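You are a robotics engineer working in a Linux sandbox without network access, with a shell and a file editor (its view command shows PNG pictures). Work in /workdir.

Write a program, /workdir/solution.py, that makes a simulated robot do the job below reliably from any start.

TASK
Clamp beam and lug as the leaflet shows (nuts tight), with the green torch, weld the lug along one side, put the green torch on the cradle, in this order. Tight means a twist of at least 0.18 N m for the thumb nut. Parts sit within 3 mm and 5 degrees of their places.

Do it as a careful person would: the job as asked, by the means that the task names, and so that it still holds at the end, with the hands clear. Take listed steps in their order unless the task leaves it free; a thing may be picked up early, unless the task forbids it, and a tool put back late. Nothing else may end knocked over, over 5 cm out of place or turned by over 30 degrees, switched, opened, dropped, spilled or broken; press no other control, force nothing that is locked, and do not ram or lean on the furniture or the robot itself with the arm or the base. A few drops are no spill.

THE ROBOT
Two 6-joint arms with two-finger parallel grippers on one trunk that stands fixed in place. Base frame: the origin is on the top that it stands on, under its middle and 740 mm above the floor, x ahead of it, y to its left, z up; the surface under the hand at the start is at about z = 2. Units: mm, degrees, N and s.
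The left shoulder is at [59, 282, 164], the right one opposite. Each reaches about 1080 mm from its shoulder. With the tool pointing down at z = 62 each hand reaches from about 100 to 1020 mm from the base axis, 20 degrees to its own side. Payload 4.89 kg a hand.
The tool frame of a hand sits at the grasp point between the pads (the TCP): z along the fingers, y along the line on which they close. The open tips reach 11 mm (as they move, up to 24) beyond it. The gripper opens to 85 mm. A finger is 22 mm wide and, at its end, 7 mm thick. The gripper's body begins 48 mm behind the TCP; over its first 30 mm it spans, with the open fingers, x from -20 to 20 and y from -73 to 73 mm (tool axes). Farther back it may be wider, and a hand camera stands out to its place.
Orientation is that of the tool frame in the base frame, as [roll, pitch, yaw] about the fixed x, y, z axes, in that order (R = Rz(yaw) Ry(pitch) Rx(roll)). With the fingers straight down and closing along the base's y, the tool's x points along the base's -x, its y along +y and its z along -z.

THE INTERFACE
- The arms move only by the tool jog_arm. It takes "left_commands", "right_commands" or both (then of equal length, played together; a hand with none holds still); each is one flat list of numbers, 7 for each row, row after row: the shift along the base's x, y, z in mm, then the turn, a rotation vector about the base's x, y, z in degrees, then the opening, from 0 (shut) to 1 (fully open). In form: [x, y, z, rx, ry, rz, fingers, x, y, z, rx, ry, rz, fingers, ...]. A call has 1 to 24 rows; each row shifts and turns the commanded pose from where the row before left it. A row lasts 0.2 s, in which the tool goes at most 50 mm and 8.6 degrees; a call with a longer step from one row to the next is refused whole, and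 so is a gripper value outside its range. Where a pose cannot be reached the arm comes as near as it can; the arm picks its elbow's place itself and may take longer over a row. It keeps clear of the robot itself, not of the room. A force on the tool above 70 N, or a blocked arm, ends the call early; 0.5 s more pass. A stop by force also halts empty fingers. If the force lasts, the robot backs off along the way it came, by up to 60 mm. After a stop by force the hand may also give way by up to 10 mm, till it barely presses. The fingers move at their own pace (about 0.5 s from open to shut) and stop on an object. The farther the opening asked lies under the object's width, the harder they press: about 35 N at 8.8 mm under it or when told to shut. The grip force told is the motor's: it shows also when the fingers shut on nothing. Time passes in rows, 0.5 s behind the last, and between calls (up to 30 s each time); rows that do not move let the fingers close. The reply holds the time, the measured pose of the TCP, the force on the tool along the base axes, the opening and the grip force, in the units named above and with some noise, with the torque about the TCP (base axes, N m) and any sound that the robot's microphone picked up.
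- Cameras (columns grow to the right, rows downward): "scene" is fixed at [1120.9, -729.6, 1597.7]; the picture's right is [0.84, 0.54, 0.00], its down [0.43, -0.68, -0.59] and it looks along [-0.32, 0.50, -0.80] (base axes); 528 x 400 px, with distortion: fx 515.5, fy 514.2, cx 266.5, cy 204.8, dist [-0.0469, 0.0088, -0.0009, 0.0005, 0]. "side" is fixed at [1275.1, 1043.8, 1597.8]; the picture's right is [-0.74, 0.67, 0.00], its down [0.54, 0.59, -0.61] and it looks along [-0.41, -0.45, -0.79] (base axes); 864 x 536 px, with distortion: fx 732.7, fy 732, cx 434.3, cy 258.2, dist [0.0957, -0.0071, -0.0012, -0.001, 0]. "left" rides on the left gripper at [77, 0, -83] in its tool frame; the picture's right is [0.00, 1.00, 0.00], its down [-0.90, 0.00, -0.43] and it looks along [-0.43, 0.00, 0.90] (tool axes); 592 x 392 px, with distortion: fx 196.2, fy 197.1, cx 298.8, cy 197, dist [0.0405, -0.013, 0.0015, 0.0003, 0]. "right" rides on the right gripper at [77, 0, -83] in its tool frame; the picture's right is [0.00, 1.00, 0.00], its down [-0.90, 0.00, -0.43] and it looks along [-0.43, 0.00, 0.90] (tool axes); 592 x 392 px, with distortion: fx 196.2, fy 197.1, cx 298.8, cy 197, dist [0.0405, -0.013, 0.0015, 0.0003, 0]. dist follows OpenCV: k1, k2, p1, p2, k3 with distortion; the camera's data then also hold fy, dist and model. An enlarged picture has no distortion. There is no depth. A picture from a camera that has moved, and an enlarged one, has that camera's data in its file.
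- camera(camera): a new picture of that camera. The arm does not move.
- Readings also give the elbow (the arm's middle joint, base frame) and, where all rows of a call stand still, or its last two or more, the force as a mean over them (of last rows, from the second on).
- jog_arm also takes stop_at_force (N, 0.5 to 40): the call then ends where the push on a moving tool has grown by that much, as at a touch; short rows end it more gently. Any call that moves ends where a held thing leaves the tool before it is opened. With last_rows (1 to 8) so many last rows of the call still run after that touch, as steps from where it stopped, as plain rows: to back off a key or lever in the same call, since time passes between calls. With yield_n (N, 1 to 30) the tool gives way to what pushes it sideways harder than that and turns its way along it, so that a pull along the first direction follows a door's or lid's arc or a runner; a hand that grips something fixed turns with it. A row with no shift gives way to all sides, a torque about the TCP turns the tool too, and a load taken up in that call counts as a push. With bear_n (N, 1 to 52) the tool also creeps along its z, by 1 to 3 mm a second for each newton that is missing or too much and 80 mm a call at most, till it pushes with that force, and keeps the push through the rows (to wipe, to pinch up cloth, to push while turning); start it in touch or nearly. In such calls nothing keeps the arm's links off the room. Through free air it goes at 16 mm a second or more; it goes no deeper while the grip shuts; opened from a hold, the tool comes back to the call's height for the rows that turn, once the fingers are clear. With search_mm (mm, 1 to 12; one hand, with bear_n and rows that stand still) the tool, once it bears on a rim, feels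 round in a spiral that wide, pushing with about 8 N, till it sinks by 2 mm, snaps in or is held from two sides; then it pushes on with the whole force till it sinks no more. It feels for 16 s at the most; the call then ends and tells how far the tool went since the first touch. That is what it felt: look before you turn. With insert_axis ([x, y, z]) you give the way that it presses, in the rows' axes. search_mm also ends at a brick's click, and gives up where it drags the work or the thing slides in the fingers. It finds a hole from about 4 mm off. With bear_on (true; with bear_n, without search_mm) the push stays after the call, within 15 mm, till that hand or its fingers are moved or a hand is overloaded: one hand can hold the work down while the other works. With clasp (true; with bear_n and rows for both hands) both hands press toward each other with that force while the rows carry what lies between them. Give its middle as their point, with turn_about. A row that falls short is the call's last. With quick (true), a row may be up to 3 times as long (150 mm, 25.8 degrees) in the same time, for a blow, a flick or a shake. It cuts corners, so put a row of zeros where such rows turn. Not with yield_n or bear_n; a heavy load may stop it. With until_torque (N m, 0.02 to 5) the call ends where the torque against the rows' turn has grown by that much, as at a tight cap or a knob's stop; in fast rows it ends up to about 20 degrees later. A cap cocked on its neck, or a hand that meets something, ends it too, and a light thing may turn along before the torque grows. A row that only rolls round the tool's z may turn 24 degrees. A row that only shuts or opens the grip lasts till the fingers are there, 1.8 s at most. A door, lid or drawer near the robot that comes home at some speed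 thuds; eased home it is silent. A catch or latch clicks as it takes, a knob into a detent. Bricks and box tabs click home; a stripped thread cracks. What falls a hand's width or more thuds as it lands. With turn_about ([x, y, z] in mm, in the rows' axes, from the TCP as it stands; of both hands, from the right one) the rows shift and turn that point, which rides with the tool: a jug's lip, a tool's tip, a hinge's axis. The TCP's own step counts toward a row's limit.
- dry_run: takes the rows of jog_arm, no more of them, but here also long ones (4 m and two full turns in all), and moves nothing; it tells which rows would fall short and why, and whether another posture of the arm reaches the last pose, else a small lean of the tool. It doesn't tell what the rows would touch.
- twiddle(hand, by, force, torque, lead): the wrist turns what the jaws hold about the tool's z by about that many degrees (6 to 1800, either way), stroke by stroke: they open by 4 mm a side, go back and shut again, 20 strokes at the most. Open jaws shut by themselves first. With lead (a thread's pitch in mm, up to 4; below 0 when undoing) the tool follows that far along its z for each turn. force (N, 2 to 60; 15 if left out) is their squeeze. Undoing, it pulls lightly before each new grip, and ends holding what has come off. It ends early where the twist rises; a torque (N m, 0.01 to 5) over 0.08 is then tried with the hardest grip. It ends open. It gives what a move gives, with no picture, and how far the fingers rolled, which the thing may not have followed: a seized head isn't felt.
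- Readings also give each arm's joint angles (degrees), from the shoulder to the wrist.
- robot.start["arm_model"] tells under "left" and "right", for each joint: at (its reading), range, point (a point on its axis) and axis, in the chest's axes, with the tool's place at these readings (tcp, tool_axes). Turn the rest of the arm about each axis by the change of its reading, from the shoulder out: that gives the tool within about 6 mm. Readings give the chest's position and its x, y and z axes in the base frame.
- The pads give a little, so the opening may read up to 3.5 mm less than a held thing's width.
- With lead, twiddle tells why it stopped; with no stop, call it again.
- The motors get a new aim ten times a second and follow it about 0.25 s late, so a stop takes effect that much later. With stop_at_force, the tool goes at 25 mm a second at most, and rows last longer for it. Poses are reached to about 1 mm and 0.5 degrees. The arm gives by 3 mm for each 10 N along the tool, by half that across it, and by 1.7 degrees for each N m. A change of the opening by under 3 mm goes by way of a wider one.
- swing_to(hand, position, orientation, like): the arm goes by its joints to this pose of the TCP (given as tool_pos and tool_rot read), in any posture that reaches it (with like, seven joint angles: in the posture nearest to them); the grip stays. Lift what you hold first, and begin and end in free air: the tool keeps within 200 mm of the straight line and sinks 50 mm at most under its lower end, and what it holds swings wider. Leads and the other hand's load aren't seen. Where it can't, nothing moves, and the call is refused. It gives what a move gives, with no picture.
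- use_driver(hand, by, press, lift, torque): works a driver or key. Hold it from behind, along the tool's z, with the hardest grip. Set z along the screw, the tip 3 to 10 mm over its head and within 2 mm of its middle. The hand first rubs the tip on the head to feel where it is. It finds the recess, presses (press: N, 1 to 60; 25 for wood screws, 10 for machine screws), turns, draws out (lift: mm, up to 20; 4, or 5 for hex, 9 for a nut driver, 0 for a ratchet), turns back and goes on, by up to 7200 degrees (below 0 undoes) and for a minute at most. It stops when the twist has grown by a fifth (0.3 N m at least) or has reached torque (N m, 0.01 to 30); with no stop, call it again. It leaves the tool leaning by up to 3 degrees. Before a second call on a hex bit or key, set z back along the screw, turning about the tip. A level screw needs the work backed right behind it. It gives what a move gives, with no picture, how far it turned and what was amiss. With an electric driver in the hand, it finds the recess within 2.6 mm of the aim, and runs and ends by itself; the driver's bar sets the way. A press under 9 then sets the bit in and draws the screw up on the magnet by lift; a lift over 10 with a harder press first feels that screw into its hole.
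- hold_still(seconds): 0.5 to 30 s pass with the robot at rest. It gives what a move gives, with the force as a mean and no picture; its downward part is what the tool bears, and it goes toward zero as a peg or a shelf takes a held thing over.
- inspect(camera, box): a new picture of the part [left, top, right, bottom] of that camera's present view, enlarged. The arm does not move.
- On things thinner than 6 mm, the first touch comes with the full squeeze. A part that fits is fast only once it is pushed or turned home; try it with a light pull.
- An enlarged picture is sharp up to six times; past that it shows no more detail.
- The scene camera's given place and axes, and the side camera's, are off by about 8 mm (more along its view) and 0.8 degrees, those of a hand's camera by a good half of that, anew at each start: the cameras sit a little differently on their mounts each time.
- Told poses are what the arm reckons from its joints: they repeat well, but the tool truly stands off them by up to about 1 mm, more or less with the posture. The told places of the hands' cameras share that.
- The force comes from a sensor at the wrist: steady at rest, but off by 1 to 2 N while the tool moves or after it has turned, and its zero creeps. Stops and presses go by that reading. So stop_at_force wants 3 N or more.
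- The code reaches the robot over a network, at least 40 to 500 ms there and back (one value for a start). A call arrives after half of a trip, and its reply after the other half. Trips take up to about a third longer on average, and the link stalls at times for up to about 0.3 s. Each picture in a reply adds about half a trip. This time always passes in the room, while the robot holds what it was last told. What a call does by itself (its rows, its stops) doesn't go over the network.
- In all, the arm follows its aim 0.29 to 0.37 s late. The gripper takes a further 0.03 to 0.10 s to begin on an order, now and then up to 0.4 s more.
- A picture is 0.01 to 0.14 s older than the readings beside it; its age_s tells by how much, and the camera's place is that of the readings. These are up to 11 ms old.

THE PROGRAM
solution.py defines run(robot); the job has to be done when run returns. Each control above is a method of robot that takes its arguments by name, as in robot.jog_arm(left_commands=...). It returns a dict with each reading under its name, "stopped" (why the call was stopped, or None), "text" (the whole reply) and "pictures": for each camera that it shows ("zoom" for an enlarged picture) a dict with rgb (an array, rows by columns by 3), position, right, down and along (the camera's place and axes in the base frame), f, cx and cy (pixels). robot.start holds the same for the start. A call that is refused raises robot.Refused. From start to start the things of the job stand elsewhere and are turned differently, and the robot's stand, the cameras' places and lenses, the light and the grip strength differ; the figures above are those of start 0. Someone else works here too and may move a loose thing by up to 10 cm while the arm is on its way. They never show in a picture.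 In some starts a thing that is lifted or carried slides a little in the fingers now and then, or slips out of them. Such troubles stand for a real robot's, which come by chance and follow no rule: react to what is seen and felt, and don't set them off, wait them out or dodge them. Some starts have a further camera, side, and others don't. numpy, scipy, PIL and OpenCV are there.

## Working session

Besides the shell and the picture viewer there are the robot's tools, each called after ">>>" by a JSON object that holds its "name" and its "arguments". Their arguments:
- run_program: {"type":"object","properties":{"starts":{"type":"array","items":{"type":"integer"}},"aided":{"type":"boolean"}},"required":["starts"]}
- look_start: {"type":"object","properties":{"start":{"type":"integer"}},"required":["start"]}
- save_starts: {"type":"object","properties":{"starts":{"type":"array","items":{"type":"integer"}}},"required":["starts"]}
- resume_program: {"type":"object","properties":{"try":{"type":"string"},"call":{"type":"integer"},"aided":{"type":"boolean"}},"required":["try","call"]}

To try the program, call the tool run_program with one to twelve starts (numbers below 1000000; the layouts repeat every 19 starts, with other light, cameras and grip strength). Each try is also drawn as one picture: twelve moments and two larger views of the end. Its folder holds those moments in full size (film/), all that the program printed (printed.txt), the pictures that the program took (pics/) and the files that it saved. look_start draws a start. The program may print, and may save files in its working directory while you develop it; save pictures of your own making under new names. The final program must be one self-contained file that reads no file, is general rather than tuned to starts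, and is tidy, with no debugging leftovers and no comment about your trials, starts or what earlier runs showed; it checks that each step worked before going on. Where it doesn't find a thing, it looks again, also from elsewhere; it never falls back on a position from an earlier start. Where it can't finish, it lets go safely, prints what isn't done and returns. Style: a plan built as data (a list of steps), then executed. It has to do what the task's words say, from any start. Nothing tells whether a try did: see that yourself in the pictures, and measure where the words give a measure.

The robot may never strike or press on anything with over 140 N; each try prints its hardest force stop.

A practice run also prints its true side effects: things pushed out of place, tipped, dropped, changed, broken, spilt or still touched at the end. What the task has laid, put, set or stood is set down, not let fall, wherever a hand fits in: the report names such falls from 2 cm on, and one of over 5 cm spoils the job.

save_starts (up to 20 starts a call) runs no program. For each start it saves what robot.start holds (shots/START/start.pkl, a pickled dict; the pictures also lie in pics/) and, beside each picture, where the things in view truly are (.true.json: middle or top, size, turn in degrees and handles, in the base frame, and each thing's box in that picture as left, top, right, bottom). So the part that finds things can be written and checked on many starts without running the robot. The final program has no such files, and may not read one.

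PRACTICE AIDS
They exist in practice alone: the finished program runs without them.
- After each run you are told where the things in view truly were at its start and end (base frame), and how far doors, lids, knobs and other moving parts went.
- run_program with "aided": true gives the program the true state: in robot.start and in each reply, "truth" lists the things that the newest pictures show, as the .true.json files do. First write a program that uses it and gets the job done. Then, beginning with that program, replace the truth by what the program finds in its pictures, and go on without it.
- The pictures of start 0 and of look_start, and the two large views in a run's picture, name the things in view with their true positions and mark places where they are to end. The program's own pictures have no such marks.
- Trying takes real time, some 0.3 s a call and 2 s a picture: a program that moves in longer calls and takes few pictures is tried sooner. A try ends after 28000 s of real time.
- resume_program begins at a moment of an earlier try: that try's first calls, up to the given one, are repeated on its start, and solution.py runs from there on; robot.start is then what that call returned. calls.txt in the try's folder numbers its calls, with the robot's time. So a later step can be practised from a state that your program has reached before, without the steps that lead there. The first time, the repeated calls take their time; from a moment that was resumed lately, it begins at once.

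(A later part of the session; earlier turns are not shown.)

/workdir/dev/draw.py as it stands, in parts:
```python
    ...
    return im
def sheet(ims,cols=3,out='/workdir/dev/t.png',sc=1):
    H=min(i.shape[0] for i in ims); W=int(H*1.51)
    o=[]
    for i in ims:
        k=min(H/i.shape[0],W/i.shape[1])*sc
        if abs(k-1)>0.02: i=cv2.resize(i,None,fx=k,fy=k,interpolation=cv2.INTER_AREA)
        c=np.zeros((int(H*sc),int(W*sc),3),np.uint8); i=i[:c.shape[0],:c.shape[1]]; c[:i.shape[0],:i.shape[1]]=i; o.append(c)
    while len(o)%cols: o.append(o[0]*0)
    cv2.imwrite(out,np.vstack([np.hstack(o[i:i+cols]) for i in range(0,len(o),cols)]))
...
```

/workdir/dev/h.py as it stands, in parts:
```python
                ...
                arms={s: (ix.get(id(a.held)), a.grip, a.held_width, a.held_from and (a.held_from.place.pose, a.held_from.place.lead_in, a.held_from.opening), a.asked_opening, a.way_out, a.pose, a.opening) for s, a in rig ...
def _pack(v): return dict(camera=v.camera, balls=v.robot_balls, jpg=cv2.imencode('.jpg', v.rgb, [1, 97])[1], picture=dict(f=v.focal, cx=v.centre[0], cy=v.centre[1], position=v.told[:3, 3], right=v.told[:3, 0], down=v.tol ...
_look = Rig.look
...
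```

```bash
cd /workdir; cat src/i_handling.py src/k_plan.py
```

```text
# ---------------------------------------------------------------- taking things and putting them down

FIXTURES = ("plate", "board", "holder", "cradle")
SIGNS = ("card", "leaflet")
CLOSE_PLAY = (3, 3, 3, 2, 2, 2)
CLOSE_VIEW_PLAY = (0.7, 0.7, 0.7, 0.08, 0.08, 0.08)
SLIDE = (13, 0, 13, 0, 20, 0)
HOVER, OVERTRAVEL = 8, 2.5


def measure(rig, thing, guess=lambda views: ()):
    """Fits a thing to close pictures, among the things that stand fast. Tells whether the pictures bear it out."""
    rig.call("hold_still", seconds=0.5)
    views, others = rig.views_of(thing), rig.all_but(thing)
    landmarks = [other for other in others if other.name in FIXTURES or other in rig.fitted]
    freedom = np.array([1, 1, 1, 0, 0, 0] if thing.name == "nut" else [1] * 6) + 1e-4
    best, found = PLAUSIBLE, None
    for retry in (False, True):
        seen = thing.at(thing.pose)
        if retry:
            guesses = itertools.chain([thing.pose], guess(views))
            seen.pose = best_fit(views, thing, guesses, freedom * FREE, others, CLEAR)[1]
        for view in views:
            view.mounted(rig.mounts[view.camera])
        fit(views, {seen: freedom * CLOSE_PLAY}, landmarks, others, (2.5, 2, 1.5, 1, 0.7), CLOSE_VIEW_PLAY)
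        score = support(views, seen, others)[0]
        if score > best:
            best, found = score + 0.05, seen.pose
        if score > CLEAR:
            break
    if found is not None:
        thing.pose = found
    return found is not None


def measure_grip(rig, arm):
    """Finds out how the held thing sits in the fingers. Gives by how many mm or degrees that has changed."""
    thing, before = arm.held, arm.grip
    seen = measure(rig, thing, lambda views: shaken_guesses(views, thing, arm.pose, SLIDE, rig.all_but(thing)))
    rig.check_hold(arm)
    if not seen:
        raise Trouble(f"the {thing.name} cannot be made out in the fingers")
    arm.grip = inverse(arm.pose) @ thing.pose
    return max(gap(before, arm.grip))


def check_signs(rig):
    """Takes pictures of the bench with the arms out of the way, and notes where the signs now stand."""
    views = overview(rig)
    for sign in [thing for thing in rig.things if thing.name in SIGNS]:
        if support(views, sign, rig.things, 1.5)[0] < SURE:
            find(rig, views, sign)
    return views


def check_bench(rig):
    """Makes sure that the loose things are where they were, and finds those that are not."""
    views = check_signs(rig)
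    for thing in rig.all_but(*rig.fitted):
        score, count = support(views, thing, rig.things, 1.5)
        if thing.name in PARTS and count > 40 and score < 0.3:
            rig.unsettled.setdefault(thing, thing.middle[None])
    for thing, trail in rig.unsettled.items():
        below = trail[:1] * [1, 1, 0.5]
        views += [rig.look(camera, below[0], thing.solid.radius + 90)
                  for camera in rig.finders if rig.finder(camera).shows(below).all()]
    find_all(rig, views, list(rig.unsettled))


def take(rig, arm, thing, grasp, stance):
    rig.park(rig.other(arm))
    rig.set_fingers(arm, stance.opening)
    thing.pose = stance.place.pose
    rig.failures.append((arm, thing.pose @ grasp.pose))
    rig.travel(arm, arm.joints_for(thing.pose @ grasp.pose @ APPROACH)[0])
    rig.unsettled[thing] = thing.middle[None]
    upside_down = [thing.pose @ pose(21 * Z, spin(180 * X))] if thing.name == "nut" else []
    if not measure(rig, thing, lambda views: upside_down) or max(gap(thing.pose, stance.place.pose)) > 8:
        rig.failures.pop()
        raise Trouble(f"the {thing.name} is not where it was")

    tool = thing.pose @ grasp.pose
    rig.move(arm, tool @ APPROACH)
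    arm.way_out = [arm.pose]
    if rig.feel_to(arm, tool, 8, 20) > 2.5:
        raise Trouble(f"the fingers met something on their way to the {thing.name}")
    rig.set_fingers(arm, 0)
    if not -4.5 < arm.opening - grasp.width < 2.5 or arm.opening < 1.5:
        raise Trouble(f"the fingers missed the {thing.name}")

    rig.failures.pop()
    arm.held, arm.grip, arm.held_width = thing, inverse(grasp.pose), arm.opening
    arm.held_from, arm.way_out = replace(stance, place=replace(stance.place, pose=thing.pose)), []
    rig.move(arm, shifted(arm.pose, stance.lift), 0.15)
    measure_grip(rig, arm)


def line_up(rig, arm, place):
    """Brings the held thing to a pose, looking and correcting."""
    for tolerance in (0.5, 0.6, 0.8, 1, 1.5):
        rig.move(arm, place @ inverse(arm.grip), 0.2)
        if measure_grip(rig, arm) < tolerance:
            return
    raise Trouble(f"the {arm.held.name} does not keep its place in the fingers")


def lower(rig, arm, place):
    """Carries the held thing over a place, and lets it down till it is felt to rest there."""
    hover = shifted(place.pose, (place.lead_in + HOVER) * Z)
    rig.travel(arm, arm.joints_for(shifted(hover, 25 * Z) @ inverse(arm.grip))[0])
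    measure_grip(rig, arm)
    for aside in (0 * X, 0 * X, X, -X, Y, -Y):
        line_up(rig, arm, shifted(hover, aside))
        goal = shifted(place.pose, aside) @ inverse(arm.grip)
        rig.move(arm, shifted(goal, (place.lead_in + 5) * Z))
        if rig.feel_to(arm, shifted(goal, -OVERTRAVEL * Z), 8, 8) < OVERTRAVEL + (2 if place.is_seat else 6):
            return
        rig.move(arm, shifted(goal, (place.lead_in + HOVER) * Z), 0.1)
        measure_grip(rig, arm)
    raise Trouble(f"the {arm.held.name} does not go down into its place")


def let_go(rig, arm, opening):
    """Opens the fingers that far, and farther where there is room, and draws them back."""
    arm.held, arm.way_out = None, [arm.pose @ APPROACH]
    joints = arm.joints_for(in_steps([arm.pose, *arm.way_out]))
    wider = [wide for wide in np.minimum(opening + np.array([12, 25, 45]), FULL_OPENING)
             if rig.room(arm, joints, wide)[1].min() > 5]
    rig.set_fingers(arm, max([opening, *wider]))
    withdraw(rig, arm)


def withdraw(rig, arm):
    if arm.way_out:
        rig.follow(arm, arm.way_out, 0.25)
        arm.way_out = []


def screw_on(rig, arm):
    """Runs the nut down from the top of its stud, and tightens it."""
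    if angle_between(arm.pose[:3, 2], -Z) > 5:
        raise Trouble("the nut has turned in the fingers")
    arm.held, arm.way_out = None, [arm.pose @ APPROACH]
    for _ in range(4):
        reply = rig.call("twiddle", hand=arm.side, by=1800, force=15, torque=0.3, lead=THREAD_PITCH)
        arm.aim, arm.asked_opening = arm.pose, arm.opening
        if "rose to the torque" in reply["text"]:
            return
    raise Trouble("the nut does not get tight")


def put(rig, arm, stance):
    thing, place = arm.held, stance.place.pose
    try:
        lower(rig, arm, stance.place)
    except Trouble:
        if arm.held:
            rig.failures.append((arm, place @ inverse(arm.grip)))
        raise
    if thing.name == "nut" and stance.place.is_seat:
        screw_on(rig, arm)
        place = thing.pose = shifted(place, (POST_TOP + STRAP_THICKNESS - STUD_TOP) * Z)
    let_go(rig, arm, stance.opening)
    if not stance.place.is_seat:
        return
    if not measure(rig, thing):
        raise Trouble(f"the {thing.name} is not where it was put")
    del rig.unsettled[thing]
    distance, angle = gap(thing.pose, place)
    if distance > 2.2 or angle > 3.5:
        raise Trouble(f"the {thing.name} sits {distance:.1f} mm and {angle:.1f} degrees off its place")


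def put_back(rig, arm):
    """Sets the held thing down where it came from, by feel alone if it cannot be lined up."""
    place = arm.held_from.place
    try:
        lower(rig, arm, place)
    except Trouble:
        if not arm.held:
            raise
        goal = place.pose @ inverse(arm.grip)
        rig.travel(arm, arm.joints_for(shifted(goal, (place.lead_in + 30) * Z))[0])
        rig.feel_to(arm, goal, 5, 12)
    let_go(rig, arm, arm.held_from.opening)


def free_hands(rig):
    """Puts back what the hands hold, and draws them away."""
    for arm in (rig.arms["right"], rig.arms["left"]):
        if arm.held:
            put_back(rig, arm)
        elif arm.way_out:
            rig.set_fingers(arm, max(arm.asked_opening, arm.opening + 12 * (arm.squeeze > 3)))
            withdraw(rig, arm)
        rig.park(arm)


def push(rig, arm, frames, opening):
    """Slides a thing with the finger tips. The poses are: above, before it, touching, at the end, off it, above."""
    rig.set_fingers(arm, opening)
    rig.failures.append((arm, frames[2]))
    rig.travel(arm, arm.joints_for(frames[0])[0])
    arm.way_out = frames[:1]
    if rig.feel_to(arm, frames[1], 8, 20) < 3:
        for frame in frames[2:4]:
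            rig.feel_to(arm, frame, 12, 18)
        arm.way_out = [arm.pose @ inverse(frames[3]) @ frame for frame in frames[4:]]
    withdraw(rig, arm)


def fit_part(rig, name):
    """Brings a loose part to its seat. If need be it is first shoved clear, or put down for a change of grip."""
    for _ in range(6):
        check_bench(rig)
        loose = [thing for thing in rig.all_but(*rig.fitted) if thing.name == name]
        transfer = choose_transfer(rig, loose)
        if not transfer:
            arm, frames = choose_shove(rig, loose[0])
            rig.unsettled[loose[0]] = loose[0].middle[None]
            push(rig, arm, frames, SHOVING_OPENING)
            continue
        take(rig, transfer.arm, transfer.thing, transfer.grasp, transfer.take)
        put(rig, transfer.arm, transfer.leave)
        if transfer.leave.place.is_seat:
            if name == "shoe":
                transfer.thing.pose = transfer.leave.place.pose
            rig.fitted.append(transfer.thing)
            return
    raise DeadEnd(f"the {name} does not come to lie so that it can be fitted")


# ---------------------------------------------------------------- the plan

ATTEMPTS, DEAD_ENDS = 8, 2


@dataclass
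class Step:
    """A step that tidies up is taken even where an earlier step has failed."""
    title: str
    action: object
    arguments: tuple = ()
    tidies_up: bool = False


PLAN = [
    Step("look the bench over", survey),
    Step("stand the first shoe in its ringed holes", fit_part, ("shoe",)),
    Step("stand the second shoe in its ringed holes", fit_part, ("shoe",)),
    Step("lay the beam into the shoes", fit_part, ("beam",)),
    Step("put the first strap on its stud", fit_part, ("strap",)),
    Step("put the second strap on its stud", fit_part, ("strap",)),
    Step("screw the first nut tight", fit_part, ("nut",)),
    Step("screw the second nut tight", fit_part, ("nut",)),
    Step("set the lug into the forks", fit_part, ("lug",)),
    Step("weld the lug along one side", weld),
    Step("put the torch on its cradle", hang_up_torch),
    Step("leave the card and the leaflet where they stood", restore_signs, tidies_up=True),
    Step("take the hands away", free_hands, tidies_up=True),
]


def carry_out(rig, step):
    troubles = []
    while len(troubles) < ATTEMPTS and sum(isinstance(trouble, DeadEnd) for trouble in troubles) < DEAD_ENDS:
        try:
            if troubles or step.tidies_up:
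                free_hands(rig)
            step.action(rig, *step.arguments)
            return True
        except (Trouble, rig.robot.Refused) as trouble:
            print(f"{step.title}: {trouble}")
            troubles.append(trouble)
    return False


def run(robot):
    rig, not_done = Rig(robot), []
    for step in PLAN:
        if (not_done and not step.tidies_up) or not carry_out(rig, step):
            not_done.append(step.title)
    if not_done:
        print("Not done: " + "; ".join(not_done))
```

```bash
cd /workdir; cat dev/sim.py; cat dev/h.py; python - <<'E'
import cv2,numpy as np,glob,json,os
fs=sorted(glob.glob('runs/027_start127/pics/*_zoom.png'),key=lambda f:int(os.path.basename(f).split('_')[0]))
ims=[]
for f in fs[-46:]:
    d=json.load(open(f[:-4]+'.json'))
    R=np.array([d['right'],d['down'],d['along']]); p=R@(np.array([590,142,41])-d['position'])
    if p[2]<0: continue
    u=p[:2]/p[2]*d['f']+[d['cx'],d['cy']]; im=cv2.imread(f); h,w=im.shape[:2]
    if not(0<u[0]<w and 0<u[1]<h): continue
    r=110*d['f']/p[2]; sc=130/r
    im=cv2.warpAffine(im,np.array([[sc,0,130-sc*u[0]],[0,sc,130-sc*u[1]]]),(260,260),flags=cv2.INTER_CUBIC)
    cv2.putText(im,os.path.basename(f),(4,14),0,0.5,(255,0,255),1); ims.append(im)
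while len(ims)%6: ims.append(ims[0]*0)
cv2.imwrite('/workdir/dev/t.png',np.vstack([np.hstack(ims[i:i+6]) for i in range(0,len(ims),6)]))
E
```

```text
"""offline dry run of the planner, with travel"""
exec(open('/workdir/dev/load.py').read())
def go(rig,arm,goal):
    t=time.process_time()
    for k,r in enumerate((22,8)):
        way=rig.way_to(arm,goal,r)
        if way: break
    arm.joints=goal; arm.pose=arm.posture(goal)[0][0]
    t=time.process_time()-t
    return ('NOWAY' if not way else f"{len(way)}{'t'*k}")+(f'({t:.0f}s)' if t>3 else '')
def play(rig,name,quiet=False,ways=True):
    out=[]
    for n in range(5):
        t=time.process_time()
        loose=[x for x in rig.all_but(*rig.fitted) if x.name==name]; m=choose_transfer(rig,loose)
        if not m:
            try: a,fr=choose_shove(rig,loose[0])
            except Trouble as e: out.append('FAIL '+str(e)); return False,out
            sh=fr[3][:3,3]-fr[2][:3,3]; loose[0].pose=shifted(loose[0].pose,sh)
            out.append(f'SHOVE {a.side} {sh.round()} lean {angle_between(fr[0][:3,2],-Z):.0f} room {rig.room(a,a.joints_for(fr),6,None,rig.all_but(loose[0]),REST_JOINTS).min(1).round()} {time.process_time()-t:.0f}s'); continue
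        s=tell(m)+f' {time.process_time()-t:.0f}s'; a=m.arm; a.opening=m.take.opening; w=[]
        if ways:
            tool=m.take.place.pose@m.grasp.pose; w.append(go(rig,a,a.joints_for(tool@APPROACH)[0]))
            a.held,a.grip,a.opening=m.thing,inverse(m.grasp.pose),m.grasp.width; a.joints=a.joints_for(shifted(tool,m.take.lift))[0]
            tool=m.leave.place.pose@m.grasp.pose; w.append(go(rig,a,a.joints_for(shifted(tool,(m.leave.place.lead_in+33)*Z))[0]))
        m.thing.pose=m.leave.place.pose.copy()
        if ways:
            a.held=None; a.opening=m.leave.opening; a.joints=a.joints_for(tool@APPROACH)[0]; w.append(go(rig,a,REST_JOINTS))
        out.append(s+' '+' '.join(w))
        if m.leave.place.is_seat:
            if name=='nut': m.thing.pose=shifted(m.thing.pose,-7*Z)
            rig.fitted.append(m.thing); return True,out
    return False,out+['LOOP']
if __name__=='__main__':
  for run in sys.argv[1:]:
    rig=world('/workdir/runs/'+run)[0] if run.startswith('007') else state(run,1)
    lines=[]
    for name in ('shoe','shoe','beam','strap','strap','nut','nut','lug'):
        ok,out=play(rig,name)
        if not ok or len(out)>1 or 'NOWAY' in out[0] or 't' in out[0].split('s ')[-1]: lines+=out
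    print(run,*lines,sep='\n  ',flush=True)
# ---- dev harness
import pickle, time, traceback, os, sys
np.set_printoptions(precision=2, suppress=True, linewidth=200)
DEV = dict(n=0, log=None, k=0, rig=None)
RESUME = None   # (state file, first step)
LAST = None
NO_SIDE = False
def heading(frame): return np.degrees(np.arctan2(frame[1, 0], frame[0, 0]))
def wrap(angle): return (angle + 180) % 360 - 180
def log(*a):
    if DEV['log'] is None: DEV['log'] = open('log.txt', 'w')
    print(*a, file=DEV['log'], flush=True)
def brief(p): return f"{p[:3,3].round(1)} h{heading(p):.1f} t{angle_between(p[:3,2],Z):.1f}"
class Spy:
    def __init__(s, robot): s._r = robot; s.start = robot.start; s.Refused = robot.Refused
    def __getattr__(s, name):
        def f(**k):
            try: r = getattr(s._r, name)(**k)
            except s._r.Refused as e:
                log('  REFUSED', name, e); raise
            DEV['n'] += 1
            if name not in ('inspect', 'camera'):
                sides = [x for x in ('left', 'right') if x + '_commands' in k or k.get('hand') == x]
                extra = [l for l in r['text'].split('\n') if l and not l.startswith(('left_', 'right_', 'chest', 'clock', 'left joints', 'right joints'))]
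                who = [fr.name for fr in traceback.extract_stack()[-8:-1] if fr.name not in ('call', 'jog', 'follow', 'wrapped', '_spy_jog')][-2:]
                if name == 'hold_still' and DEV['rig']: sides = [x for x, a in DEV['rig'].arms.items() if a.held]
                if sides or extra:
                    log(f"  {DEV['n']} {r.get('clock')}s {'/'.join(who)}", *[f"{x[0]} {r[x+'_tool_pos']} e{(r[x+'_tool_pos']-DEV.get('aims',{}).get(x,np.array(r[x+'_tool_pos']))).round(1).tolist()} F{r[x+'_contact_force']} T{r[x+'_wrist_torque']} o{r[x+'_opening']} g{r[x+'_grasp_force']}".replace(', ', ' ') for x in sides], *extra)
            elif 'truth' in r: DEV['truth'] = r['truth']
            return r
        return f
def _draw(v, things, others):
    im = v.rgb[..., ::-1].copy()
    for t in things:
        i = v.visible_edges(t, [*things, *others])
        if not len(i): continue
        px, _ = v.project(apply(t.pose, t.solid.points[i])); _, _, m, c, ps = v.match_edges(t, i, 0.8)
        for p, ok in zip(px, (np.abs(m) < np.maximum(0.8, 1.1 * ps)) & (c > 0.25)):
            cv2.circle(im, tuple((p * 16).round().astype(int)), 14, ((0, 255, 0) if t is things[0] else (255, 255, 0)) if ok else (0, 0, 255), -1, cv2.LINE_AA, 4)
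    return cv2.resize(im, (int(im.shape[1] * 392 / im.shape[0]), 392), interpolation=cv2.INTER_AREA)
def _state(rig):
    ix = {id(t): k for k, t in enumerate(rig.things)}
    return dict(mounts=rig.mounts, things=[(t.name, t.pose) for t in rig.things], fitted=[ix[id(t)] for t in rig.fitted], unsettled={ix[id(t)]: v for t, v in rig.unsettled.items()}, homes=rig.homes,
                arms={s: (ix.get(id(a.held)), a.grip, a.held_width, a.held_from and (a.held_from.place.pose, a.held_from.place.lead_in, a.held_from.opening), a.asked_opening, a.way_out, a.pose, a.opening) for s, a in rig.arms.items()}, call=DEV['n'])
def _pack(v): return dict(camera=v.camera, balls=v.robot_balls, jpg=cv2.imencode('.jpg', v.rgb, [1, 97])[1], picture=dict(f=v.focal, cx=v.centre[0], cy=v.centre[1], position=v.told[:3, 3], right=v.told[:3, 0], down=v.told[:3, 1], along=v.told[:3, 2]))
_look = Rig.look
def _spy_look(self, *a, **k):
    v = _look(self, *a, **k); DEV.setdefault('views', []).append(v); return v
Rig.look = _spy_look
_jog = Rig.jog
def _spy_jog(self, rows, **o):
    aims = {a: a.aim[:3, 3] + np.sum(r, axis=0)[:3] for a, r in rows.items()}
    DEV['aims'] = {a.side: p for a, p in aims.items()}
    try: return _jog(self, rows, **o)
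    finally: DEV['aims'] = {}
Rig.jog = _spy_jog
_measure = measure
def measure(rig, thing, *a, **k):
    before = thing.pose; DEV['views'] = []; state = _state(rig)
    ok = _measure(rig, thing, *a, **k)
    views = DEV['views']; DEV['k'] += 1; others = rig.all_but(thing)
    log(f" M{DEV['k']} {thing.name} {ok} {brief(thing.pose)} moved {thing.pose[:3,3]-before[:3,3]} {spin_of(thing.pose[:3,:3]@before[:3,:3].T)}", ' '.join('%s %.2f/%d' % (v.camera[:2], *support([v], thing, others)) for v in views))
    pickle.dump(dict(state=state, index=rig.things.index(thing), after=thing.pose, views=[_pack(v) for v in views], poses=[v.pose for v in views]), open(f"m{DEV['k']:03d}.pkl", 'wb'))
    return ok
_find = find
def find(rig, views, thing, *a):
    t = time.process_time(); ok = _find(rig, views, thing, *a)
    log(f" find {thing.name} {ok} {len(views)} views", brief(thing.pose) + ' %.2f/%d' % support(views, thing, rig.things, 1.2) if ok else '', f'{time.process_time()-t:.0f}s')
    return ok
def _with_views(f):
    def wrapped(rig):
        DEV['views'] = []; state = _state(rig)
        try: f(rig)
        finally:
            DEV['k'] += 1
            pickle.dump(dict(state=state, end=_state(rig), views=[_pack(v) for v in DEV['views']]), open(f"b{DEV['k']:03d}.pkl", 'wb'))
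        log(f" B{DEV['k']}", ' '.join('%s %.2f/%d' % (t.name, *support(DEV['views'][:2 * len(rig.finders) - 2], t, rig.things, 1.5)) for t in rig.things if t.name in PARTS + SIGNS))
    return wrapped
check_bench = _with_views(check_bench)
_bare = bare_places
def bare_places(rig):
    r = _bare(rig); state = _state(rig); DEV['k'] += 1
    pickle.dump(dict(state=state, end=state, views=[_pack(v) for v in DEV['views'][-1:]]), open(f"b{DEV['k']:03d}.pkl", 'wb'))
    log(f" SEAM{DEV['k']}", r)
    return r
_lay = lay_bead
def lay_bead(*a):
    d = _lay(*a); log(' DRIFT', a[1:], round(d, 2)); return d
PLAN[0].action = _with_views(survey)
_choose = choose_transfer
def choose_transfer(rig, things):
    t = time.process_time(); m = _choose(rig, things); name = things[0].name
    if not m: return log(f" PLAN {name} SHOVE", things[0].middle.round())
    a, b = m.take.place.pose @ m.grasp.pose, m.leave.place.pose @ m.grasp.pose
    log(f" PLAN {name} {m.thing.middle.round()} {m.arm.side} w{m.grasp.width:.0f} {'' if m.leave.place.is_seat else 'STOP'} to {brief(m.leave.place.pose)} cost {m.cost:.1f} ({m.take.cost:.1f} {m.leave.cost:.1f}) lean {angle_between(a[:3,2],-Z):.0f} {angle_between(b[:3,2],-Z):.0f} {time.process_time()-t:.0f}s")
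    return m
_print = print
def print(*a, **k):
    _print(*a, **k)
    if 'file' not in k: log('!!', *a)
_carry = carry_out
def carry_out(rig, step):
    k = ALL.index(step) if step in ALL else 99; DEV['rig'] = rig
    pickle.dump(_state(rig), open(f'state{k}.pkl', 'wb'))
    log(f"STEP {k} {step.title} (call {DEV['n']}, {time.time()-DEV['t0']:.0f}s)")
    return _carry(rig, step)
ALL = list(PLAN)
_init = Rig.__init__
def _resumed(self, robot):
    if RESUME:
        robot.start = pickle.load(open(f'/workdir/runs/{RESUME[0]}/first.pkl', 'rb'))
    if NO_SIDE: robot.start['pictures'].pop('side', None)
    pickle.dump(robot.start, open('first.pkl', 'wb'))
    _init(self, robot)
    if RESUME:
        s = pickle.load(open(f'/workdir/runs/{RESUME[0]}/state{RESUME[1]}.pkl', 'rb'))
        self.call('hold_still', seconds=0.5)
        for a in self.arms.values(): a.aim = a.pose
        self.mounts, self.homes = s['mounts'], s['homes']; DEV['n'] += s['call']
        self.things = [Thing(n, {'plate': PLATE, 'earth lead': FEET_AND_EARTH_LEAD}.get(n) or SEARCHES[n][0], p) for n, p in s['things']]
        self.fitted = [self.things[k] for k in s['fitted']]; self.unsettled = {self.things[k]: v for k, v in s.get('unsettled', {}).items()}
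        for side, a in self.arms.items():
            h, a.grip, a.held_width, a.held_from, a.asked_opening, a.way_out = s['arms'][side][:6]
            a.held = None if h is None else self.things[h]
            a.held_from = Stance(0, Place(*a.held_from[:2]), a.held_from[2]) if isinstance(a.held_from, tuple) else None
Rig.__init__ = _resumed
_run = run
def run(robot):
    DEV['t0'] = time.time()
    PLAN[:] = ALL[RESUME[1] if RESUME else 0:LAST]
    try: _run(Spy(robot))
    except Exception:
        print(traceback.format_exc()[-900:])
    if DEV['rig']: pickle.dump(_state(DEV['rig']), open(f'state{LAST or len(ALL)}.pkl', 'wb'))
    log(f"END call {DEV['n']} {time.time()-DEV['t0']:.0f}s")
DROPS = {}
_take = take
def take(rig, arm, thing, grasp, stance):
    _take(rig, arm, thing, grasp, stance)
    rng = DEV.setdefault('rng', np.random.default_rng(int(abs(rig.finders['scene'].told[:3, 3]).sum() * 10)))
    if rng.uniform() < DROPS.pop(thing.name, 0):
        goal = shifted(arm.pose, rng.normal(size=3) * [7, 7, 0] - 10 * Z) @ pose(rotation=spin(rng.normal(size=3) * 7))
        rig.move(arm, goal, 0.2)
        log(f' DROP {thing.name} from {brief(thing.pose)}')
        held, arm.held = arm.held, None
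        rig.set_fingers(arm, arm.opening + 14); rig.call('hold_still', seconds=1); rig.follow(arm, [shifted(arm.pose, 25 * Z)], 0.2); rig.set_fingers(arm, 0)
        raise Trouble(f'TEST DROP {thing.name}')
```

View /workdir/dev/t.png

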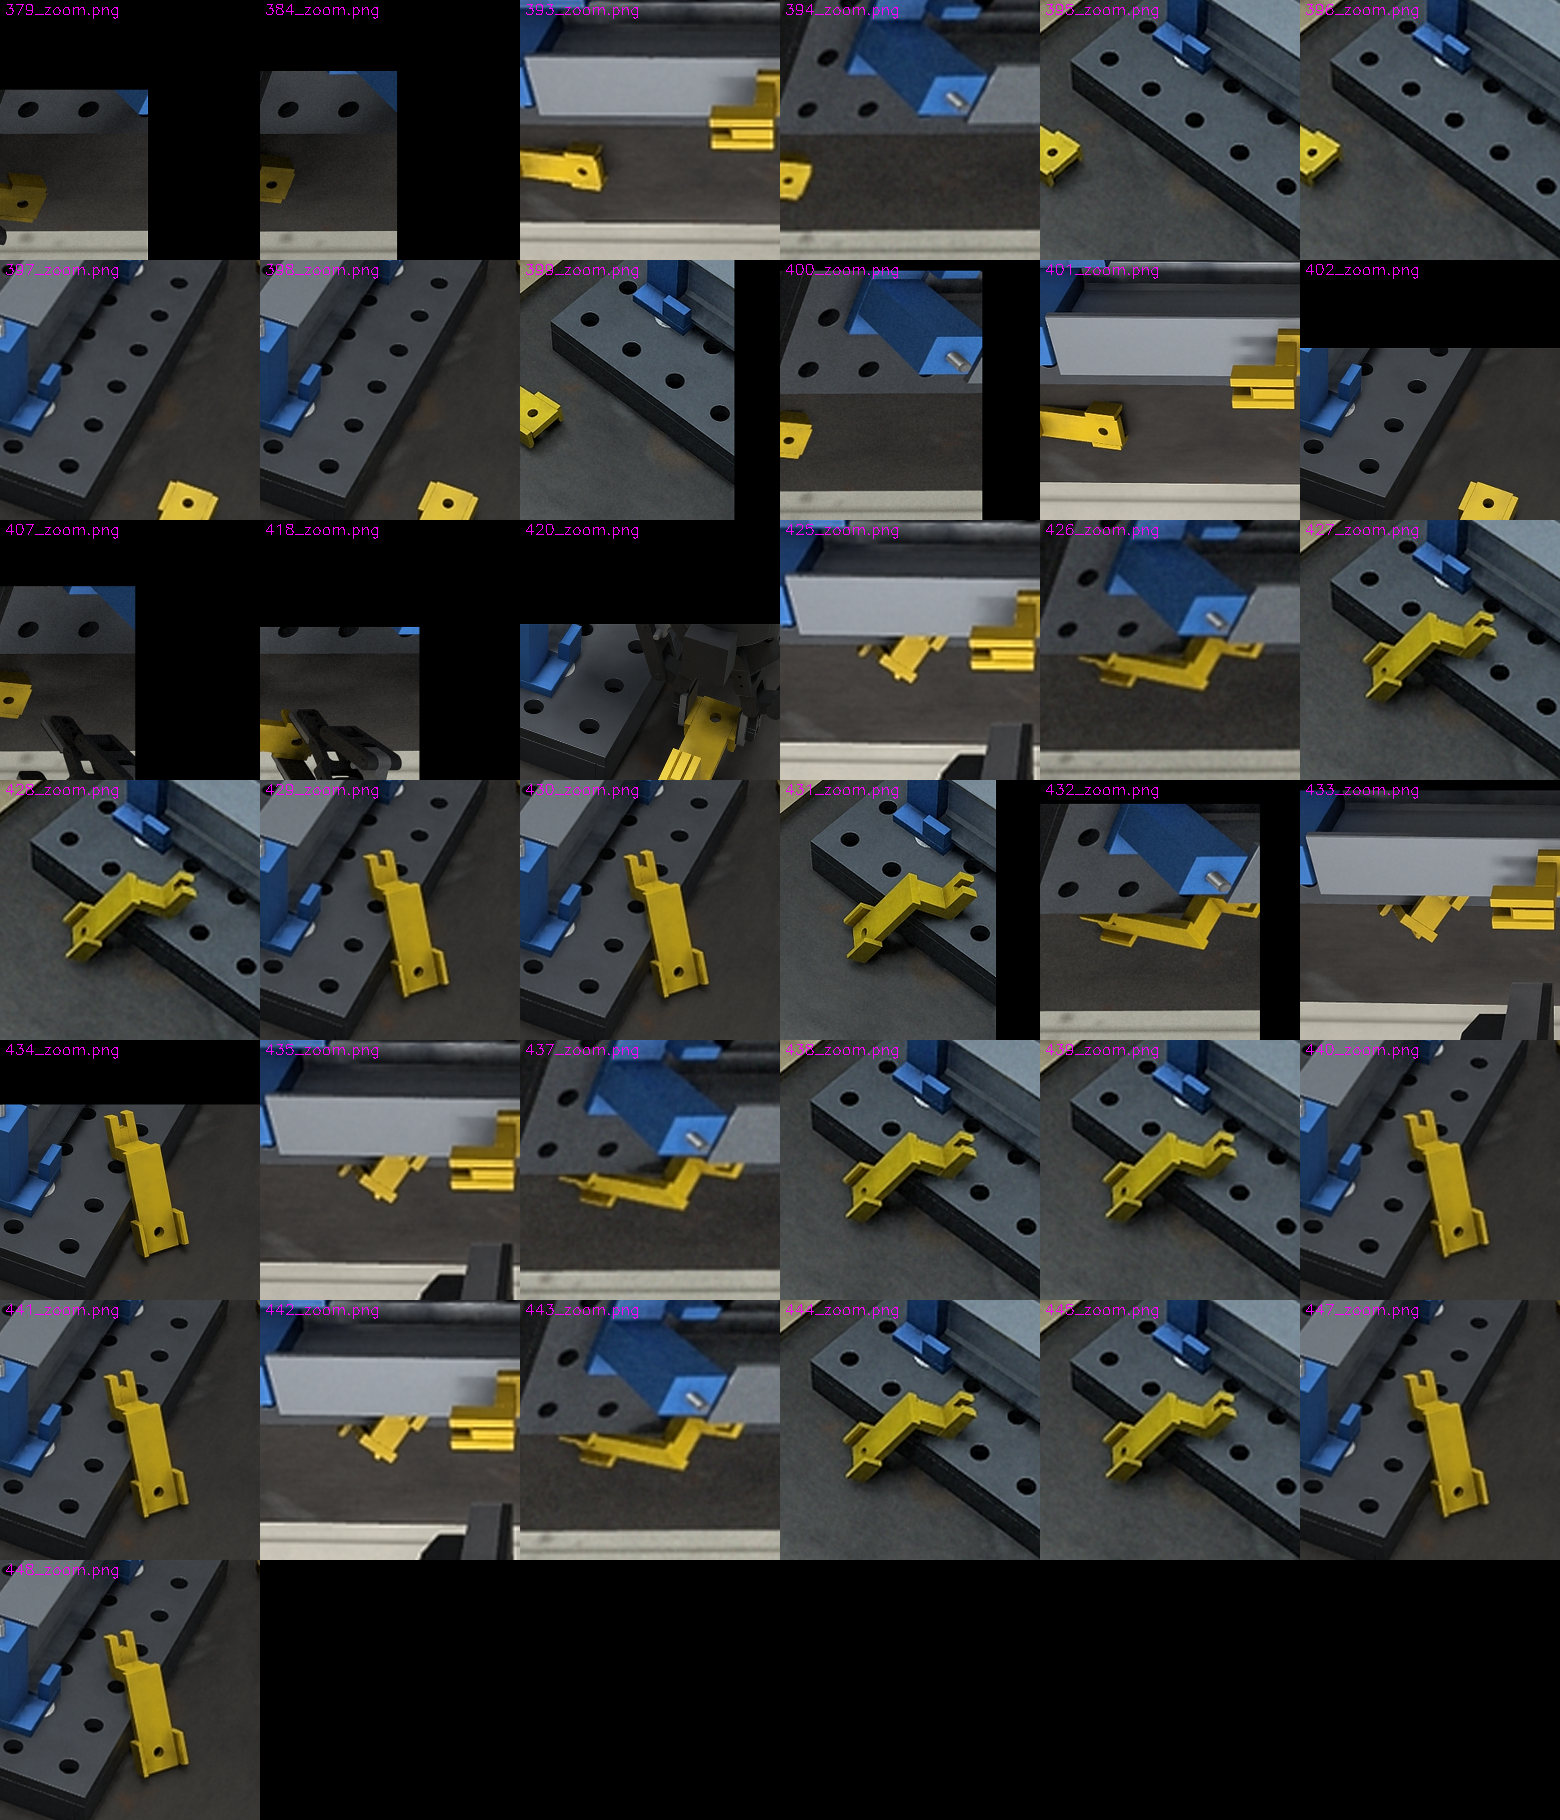

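```bash
cd /workdir; for d in runs/*; do s=${d##*start}; if [ $((s%19)) = 13 ]; then echo $d $(ls $d | grep -c state); fi; done; cat src/d_search.py | head -220; cmp solution.py runs/027_start126/solution.py && echo solution-is-027
```

```text
runs/007_start32 0
runs/013_start51 14
runs/020_start89 14
runs/027_start127 0


# ---------------------------------------------------------------- finding things whose place is not known

BENCH = np.array([[60.0, -520.0], [860.0, 900.0]])
COLOURS = {"blue": (196, 232, 0.38), "yellow": (40, 62, 0.55), "brass": (30, 62, 0.45), "red": (345, 20, 0.5)}


def colour_mask(view, colour):
    low, high, saturation = COLOURS[colour]
    smooth = cv2.GaussianBlur(view.rgb, (0, 0), 0.7).astype(np.float32)
    hue, depth, value = cv2.split(cv2.cvtColor(smooth, cv2.COLOR_RGB2HSV))
    return ((hue - low) % 360 < (high - low) % 360) & (depth > saturation) & (depth * value > 16)


def sample(view, image, points):
    pixels = np.clip(view.project(points)[0].round(), 0, view.size - 1).astype(int)
    return image[pixels[..., 1], pixels[..., 0]]


def grid(low, high, cell):
    axes = [np.arange(a, b + cell / 2, cell) for a, b in zip(low, high)]
    return np.stack(np.meshgrid(*axes, indexing="ij"), axis=-1)


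def level_edges(views, height, cell, colour):
    """The edges, or the borders of a colour, that the pictures show on a level plane."""
    places = grid([*BENCH[0], height], [*BENCH[1], height], cell)[:, :, 0]
    total, count = 0, 0
    for view in views:
        seen = view.shows(places.reshape(-1, 3)).reshape(places.shape[:2])
        tone = np.dstack([30 * colour_mask(view, colour)] * 3).astype(np.float32) if colour else view.tone
        plan = cv2.remap(tone, view.project(places)[0].astype(np.float32), None, cv2.INTER_LINEAR)
        total = total + ndimage.binary_erosion(seen) * edge_field(plan)
        count = count + seen
    return ndimage.gaussian_filter(total / (count + 0.25 * len(views)), 0.7)


def standing_guesses(views, solid, levels, period, colour=None, rest=np.eye(4), count=6):
    """The likeliest poses of a solid at rest on the bench, judged by its level edges at these heights."""
    cell = 2.5 if solid.radius < 140 else 4
    points, ways = apply(rest, solid.points), solid.tangents @ rest[:3, :3].T
    layers = []
    for height in levels:
        edges = level_edges(views, height, cell, colour)
        shape = [fft.next_fast_len(n + 40) for n in edges.shape]
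        level = (np.abs(points[:, 2] - height) < 0.5) & (np.abs(ways[:, 2]) < 0.01)
        layers.append((fft.fft2(np.complex64(edges), shape), points[level, :2] @ [1, 1j], ways[level, :2] @ [1, 1j]))
    best, best_turn = np.full(edges.shape, -np.inf), np.zeros(edges.shape)
    for turn in np.arange(0, np.radians(period), 1.6 * cell / solid.radius):
        product = 0
        for spectrum, places, tangents in layers:
            template = np.zeros(shape, np.complex64)
            cells = np.round(places * np.exp(1j * turn) / cell)
            np.add.at(template, (cells.real.astype(int), cells.imag.astype(int)), -(tangents * np.exp(1j * turn)) ** 2)
            product = product + spectrum * np.conj(fft.fft2(template))
        score = fft.ifft2(product).real[:best.shape[0], :best.shape[1]]
        best_turn[score > best] = turn
        best = np.maximum(best, score)
    peaks = np.argwhere(best == ndimage.maximum_filter(best, 9))
    peaks = peaks[np.argsort(-best[tuple(peaks.T)])[:count]]
    return [pose([*(BENCH[0] + cell * peak), 0], spin(np.degrees(best_turn[tuple(peak)]) * Z)) @ rest for peak in peaks]


def colour_blobs(views, colour, others, cell=6):
    """Lumps of space over the bench that have the colour in most pictures, as lists of points, largest first."""
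    places = grid([*BENCH[0], 3], [*BENCH[1], 165], cell)
    masks = [colour_mask(view, colour) for view in views]
    votes = sum(sample(view, np.pad(mask[1:-1, 1:-1], 1), places).astype(int) for view, mask in zip(views, masks))
    solid = votes >= 2
    points = places[solid]
    seen = np.array([view.shows(points, others) for view in views])
    hits = np.sum(seen & [sample(view, mask, points) for view, mask in zip(views, masks)], axis=0)
    solid[solid] = (hits >= max(2, 0.3 * len(views))) & (hits >= 0.74 * seen.sum(0))
    labels, count = ndimage.label(ndimage.binary_dilation(solid))
    blobs = [places[solid & (labels == k + 1)] for k in range(count)]
    return sorted(blobs, key=len, reverse=True)


def stray_table(views, colour, places, others):
    """How far each place of a grid lies outside the colour's outlines or inside other things, with its slope."""
    points = places.reshape(-1, 3)
    squares, looks = 0, 0
    for view in views:
        distance = cv2.distanceTransform(np.uint8(~colour_mask(view, colour)), cv2.DIST_L2, 3)
        away = sample(view, np.minimum(distance, 999), points) * view.project(points)[1] / view.focal
        seen = view.shows(points)
        close = seen & (away > 0) & (away < 25)
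        seen[close] = view.shows(points[close], others)
        squares, looks = squares + seen * np.minimum(away, 50) ** 2, looks + seen
    stray = np.sqrt(squares / np.maximum(looks, 1)) - room_around(np.pad(points, ((0, 0), (0, 1))), others, 0)
    stray = ndimage.gaussian_filter(stray.reshape(places.shape[:3]), 0.6)
    return np.stack([stray, *np.gradient(stray, points[1, 2] - points[0, 2])], axis=-1)


def tumbled_guesses(views, solid, colour, blob, others, count=100, cell=3):
    """The likeliest poses, however turned, of a painted solid within a blob of its colour."""
    rng = np.random.default_rng(len(blob))
    low = blob.min(0) - 25
    table = stray_table(views, colour, grid(low, blob.max(0) + 25, cell), others)
    probes = np.vstack([piece for piece in solid.pieces if len(piece) <= 16]) - solid.middle
    on_a_face = spin(rng.uniform(0, 360, (1200, 1)) * Z) @ np.tile(Rotation.create_group("O").as_matrix(), (50, 1, 1))
    turns = np.vstack([on_a_face, Rotation.from_quat(rng.normal(size=(1500, 4))).as_matrix()])
    middles = blob[rng.integers(len(blob), size=len(turns))]
    for slack in np.geomspace(20, 3, 22):
        arms = probes @ turns.transpose(0, 2, 1)
        cells = np.clip(((middles[:, None] + arms - low) / cell).round().astype(int), 0, np.array(table.shape[:3]) - 1)
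        found = table[cells[..., 0], cells[..., 1], cells[..., 2]]
        misses, slopes = found[..., :1], found[..., 1:]
        rows = np.concatenate([slopes, np.radians(np.cross(arms, slopes))], axis=2)
        trusted = (rows / (1 + (misses / slack) ** 2)).transpose(0, 2, 1)
        steps = -np.linalg.solve(trusted @ rows + 0.15 * np.eye(6), trusted @ misses)[..., 0]
        middles, turns = middles + steps[:, :3], spin(steps[:, 3:]) @ turns
    costs = np.minimum(misses[..., 0], 6).mean(1) - 0.5 * (np.abs(turns[:, 2]).max(1) > 0.97)

    guesses = []
    left = np.argsort(costs)
    while len(left) and len(guesses) < 3 * count:
        k = left[0]
        frame = pose(middles[k] - turns[k] @ solid.middle, turns[k])
        filled = np.mean(solid.distance(apply(inverse(frame), blob)) < 4)
        guesses.append((costs[k] - 6 * filled, frame))
        elsewhere = np.linalg.norm(middles[left] - middles[k], axis=1) >= 8
        left = left[elsewhere | (np.sum(turns[left] * turns[k], (1, 2)) <= 2.95)]
    return [frame for _, frame in sorted(guesses, key=lambda guess: guess[0])[:count]]


def has_room(thing, others):
    """False for a thing that would be sunk in the bench or in others, or would lie where its twin does."""
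    balls = np.pad(apply(thing.pose, thing.solid.points[~thing.solid.rounded]), ((0, 0), (0, 1)))
    twins = [other for other in others if other.solid is thing.solid]
    return (np.mean(room_around(balls, others, 0) < -2.5) < 0.28
            and all(np.linalg.norm(twin.middle - thing.middle) > 12 for twin in twins))


def best_fit(views, thing, guesses, play, others, enough):
    """Fits the thing from one guess after another. Gives the best support and the pose that has it."""
    best = 0, thing.pose
    for guess in guesses:
        candidate = thing.at(guess)
        level_nut = play is FREE and thing.solid is NUT and abs(guess[2, 2]) > 0.9999
        loose = {candidate: STANDING if level_nut else play}
        fit(views, loose, others=others, reaches=(8, 6, 4, 2.5))
        if support(views, candidate, others, 2)[0] > 0.3:
            fit(views, loose, others=others, reaches=(4, 2.5, 1.5, 1.5))
        share, count = support(views, candidate, others, 1.2)
        score = share * min(1, count / (20 * len(views)))
        if score > best[0] and has_room(candidate, others):
            best = score, candidate.pose
        if best[0] >= enough:
            break
    return best


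def height_map(things, cell):
    """How high the things stand over each place of the bench."""
    places = grid([*BENCH[0], 0], [*BENCH[1], 0], cell)[:, :, 0]
    heights = np.zeros(places.shape[:2])
    for thing in things:
        near = np.linalg.norm(places[..., :2] - thing.middle[:2], axis=2) < thing.solid.radius
        back = inverse(thing.pose)
        shares = thing.solid.met_at(apply(back, 1e6 * Z), apply(back, places[near]), 0)
        heights[near] = np.maximum(heights[near], 1e6 * (1 - shares))
    return heights


def come_to_rest(solid, spots, turns, heights, cell):
    """Rolls a solid downhill over each spot till it lies on what is there. Gives its middles and turns."""
    outline = np.vstack([piece for piece in solid.pieces if len(piece) <= 16] + [solid.spread(40)[0]]) - solid.middle
    for step in np.geomspace(14, 0.6, 22):
        arms = outline @ turns.transpose(0, 2, 1)
        cells = np.clip((spots[:, None] + arms[..., :2] - BENCH[0]) / cell + 0.5, 0, np.array(heights.shape) - 1)
        needed = heights[cells[..., 0].astype(int), cells[..., 1].astype(int)] - arms[..., 2]
        turns = spin(step * unit(np.cross(arms[np.arange(len(arms)), needed.argmax(1)], Z))) @ turns
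    return np.column_stack([spots, needed.max(1)]), turns


def strange_edges(view, known):
    """A picture's edges without those of the known things and of the robot."""
    keep = np.uint8(np.isinf(view.robot_depth)).repeat(4, 0).repeat(4, 1)[:view.size[1], :view.size[0]].copy()
    for thing in known:
        index = view.visible_edges(thing, known)
        points, ways = thing.solid.points[index], thing.solid.tangents[index] * thing.solid.spacing / 2
        strokes = view.project(apply(thing.pose, np.stack([points - ways, points + ways], axis=1)))[0]
        cv2.polylines(keep, list(np.int32(strokes.round())), False, 0, 3)
    return keep * edge_field(view.tone)


def blurred(edges, pixels):
    wide = pixels * ndimage.gaussian_filter(edges, pixels)
    return wide / (np.abs(wide) + 0.5)


def edge_scores(edges, solid, middles, turns):
    """How well the solid's edges lie on those of the views, for each of many poses."""
    points, tangents, face_a, face_b = solid.spread(60)
    arms, ways = (points - solid.middle) @ turns.transpose(0, 2, 1), tangents @ turns.transpose(0, 2, 1)
    total = 0
    for view, field in edges.items():
        sight = unit(((view.pose[:3, 3] - middles)[:, None] @ turns)[:, 0])
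        facing = np.maximum(sight @ face_a.T, sight @ face_b.T) > 0.1
        pixels = view.project(middles[:, None] + arms)[0]
        along = (view.project(middles[:, None] + arms + ways)[0] - pixels) @ [1j, 1]
        cells = np.clip(pixels.round(), 0, view.size - 1).astype(int)
        match = -(field[cells[..., 1], cells[..., 0]] * np.conj(along) / (along + 1e-9)).real
        total = total + np.sum(facing * view.contains(pixels) * (match - 0.1), axis=1)
    return total


def likeliest(views, solid, middles, turns, others):
    """Sifts many poses of a solid by their edges, from coarse to fine, and shakes the good ones into place."""
    def worth(view):
        return np.sum(view.shows(middles[:200], others) * np.sqrt(view.focal / view.project(middles[:200])[1]))

    rng = np.random.default_rng(len(views))
    sharp = {view: strange_edges(view, others) for view in sorted(views, key=worth)[-6:]}
    for blur, count in ((3.5, 300), (2, 80), (1, 12)):
        edges = {view: blurred(field, max(1, blur * view.focal / np.linalg.norm(middles.mean(0) - view.pose[:3, 3])))
                 for view, field in sharp.items()}
        scores = [edge_scores(edges, solid, middles[k:k + 5000], turns[k:k + 5000]) for k in range(0, len(turns), 5000)]
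solution-is-027
```

```bash
cd /workdir; grep -n "STRAP\b\|STRAP =" -A7 src/b_models.py | head -60; grep -n "def resting" -A22 src/*.py; grep -n "def room_around" -A22 src/*.py; grep -n "def room" -A22 src/f_rig.py; nproc
```

```text
46:STRAP = Solid([box(-16, 73, -15.5, 15.5, 0, STRAP_THICKNESS), *both_sides(box(-14, 14, 15.5, 20.5, -10, 8)),
47-               box(61, 73, -11, 11, 7, 35), box(61, 85, -3.6, 3.6, 34, FORK_TOP),
48-               *both_sides(prism(61, 98, [(3.5, 34), (11, 34), (11, FORK_TOP), (5.5, FORK_TOP), (3.5, 46)]))],
49-              [(STRAP_THICKNESS * Z, 4.45, Z), (0 * Z, 4.45, -Z)])
50-NUT = Solid([turned(0 * Z, [(4, 14.2), (NUT_HEIGHT, 14.2)]), turned(0 * Z, [(0, 8), (5, 8)])],
51-            [(NUT_HEIGHT * Z, 4.8, Z), (0 * Z, 4.8, -Z)] * 2, spacing=3)
52-LUG = Solid([np.vstack([box(-32, 32, -3, 3, 0, 1)] + [(32 * np.cos(a), y, 50 + 32 * np.sin(a))
53-                                                      for a in np.linspace(0, np.pi, 17) for y in (-3, 3)])],
src/a_geometry.py:186:def resting(solid, down):
src/a_geometry.py-187-    """The pose in which a solid lies on the origin, on that face of its hull which looks most nearly this way."""
src/a_geometry.py-188-    faces = ConvexHull(solid.corners).equations
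src/a_geometry.py-189-    face = faces[np.argmax(faces[:, :3] @ down)]
src/a_geometry.py-190-    turn = Rotation.align_vectors([-Z], [face[:3]])[0].as_matrix()
src/a_geometry.py-191-    return pose(np.append(-(turn @ solid.middle)[:2], -face[3]), turn)
src/a_geometry.py-192-
src/a_geometry.py-193-
src/a_geometry.py-194-@dataclass(eq=False)
src/a_geometry.py-195-class Thing:
src/a_geometry.py-196-    name: str
src/a_geometry.py-197-    solid: Solid
src/a_geometry.py-198-    pose: np.ndarray
src/a_geometry.py-199-
src/a_geometry.py-200-    @property
src/a_geometry.py-201-    def middle(self):
src/a_geometry.py-202-        return apply(self.pose, self.solid.middle)
src/a_geometry.py-203-
src/a_geometry.py-204-    def at(self, frame):
src/a_geometry.py-205-        return Thing(self.name, self.solid, frame)
src/a_geometry.py-206-
src/a_geometry.py-207-
src/a_geometry.py-208-def room_around(balls, things, horizon=40, floor=0):
src/a_geometry.py:208:def room_around(balls, things, horizon=40, floor=0):
src/a_geometry.py-209-    """How far each ball is from the bench and from the things, up to the horizon."""
src/a_geometry.py-210-    flat = balls.reshape(-1, 4)
src/a_geometry.py-211-    room = np.minimum(flat[:, 2] - flat[:, 3] - floor, horizon)
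src/a_geometry.py-212-    for thing in things:
src/a_geometry.py-213-        local = apply(inverse(thing.pose), flat[:, :3])
src/a_geometry.py-214-        beyond = np.maximum(thing.solid.lows.min(0) - local, local - thing.solid.highs.max(0)).max(1)
src/a_geometry.py-215-        near = np.flatnonzero(beyond - flat[:, 3] < room)
src/a_geometry.py-216-        if len(near):
src/a_geometry.py-217-            room[near] = np.minimum(room[near], thing.solid.distance(local[near]) - flat[near, 3])
src/a_geometry.py-218-    return room.reshape(balls.shape[:-1])
121:    def room(self, arm, joints, opening=None, held=None, things=None, other_joints=None):
122-        """The least room round an arm's links, round its hand and round a held thing, for each posture."""
123-        balls, others = arm.balls(joints, opening, held), self.other(arm).balls(other_joints)
124-        hand_end = Arm.LINK_BALLS + len(hand_balls(0))
125-        room = room_around(balls, things or self.all_but(arm.held))
126-        outermost = np.flatnonzero((others[0, :, 3] > 10) | (others[0, :, 3] < 2))
127-        to_other = ball_gaps(balls[:, [*outermost, *range(hand_end, balls.shape[1], 12)]], others[:, outermost])
128-        to_itself = ball_gaps(balls[:, hand_end - 3:hand_end], balls[:, :Arm.LINK_BALLS - 5])
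129-        links = np.min([room[:, Arm.SHOULDER_BALLS:Arm.LINK_BALLS].min(1), to_other - 20, to_itself + 10], axis=0)
130-        return np.array([links, room[:, Arm.LINK_BALLS:hand_end].min(1), room[:, hand_end:].min(1, initial=40)])
131-
132-    def way_to(self, arm, goal, wanted_room):
133-        """Postures that lead from where the arm stands to the goal posture, clear of everything known."""
134-        held = arm.held.at(arm.grip) if arm.held else None
135-        ends = np.array([arm.joints, goal])
136-        room_at_ends = self.room(arm, ends, held=held) - 1
137-        lowest, highest = np.minimum(ends.min(0), arm.low) - 0.5, np.maximum(ends.max(0), arm.high) + 0.5
138-        lowest[0] = min(*ends[:, 0], 0) - 0.5
139-
140-        def clear(postures):
141-            if not np.all((postures >= lowest) & (postures <= highest)):
142-                return False
143-            way = filled_in(postures)
2
```

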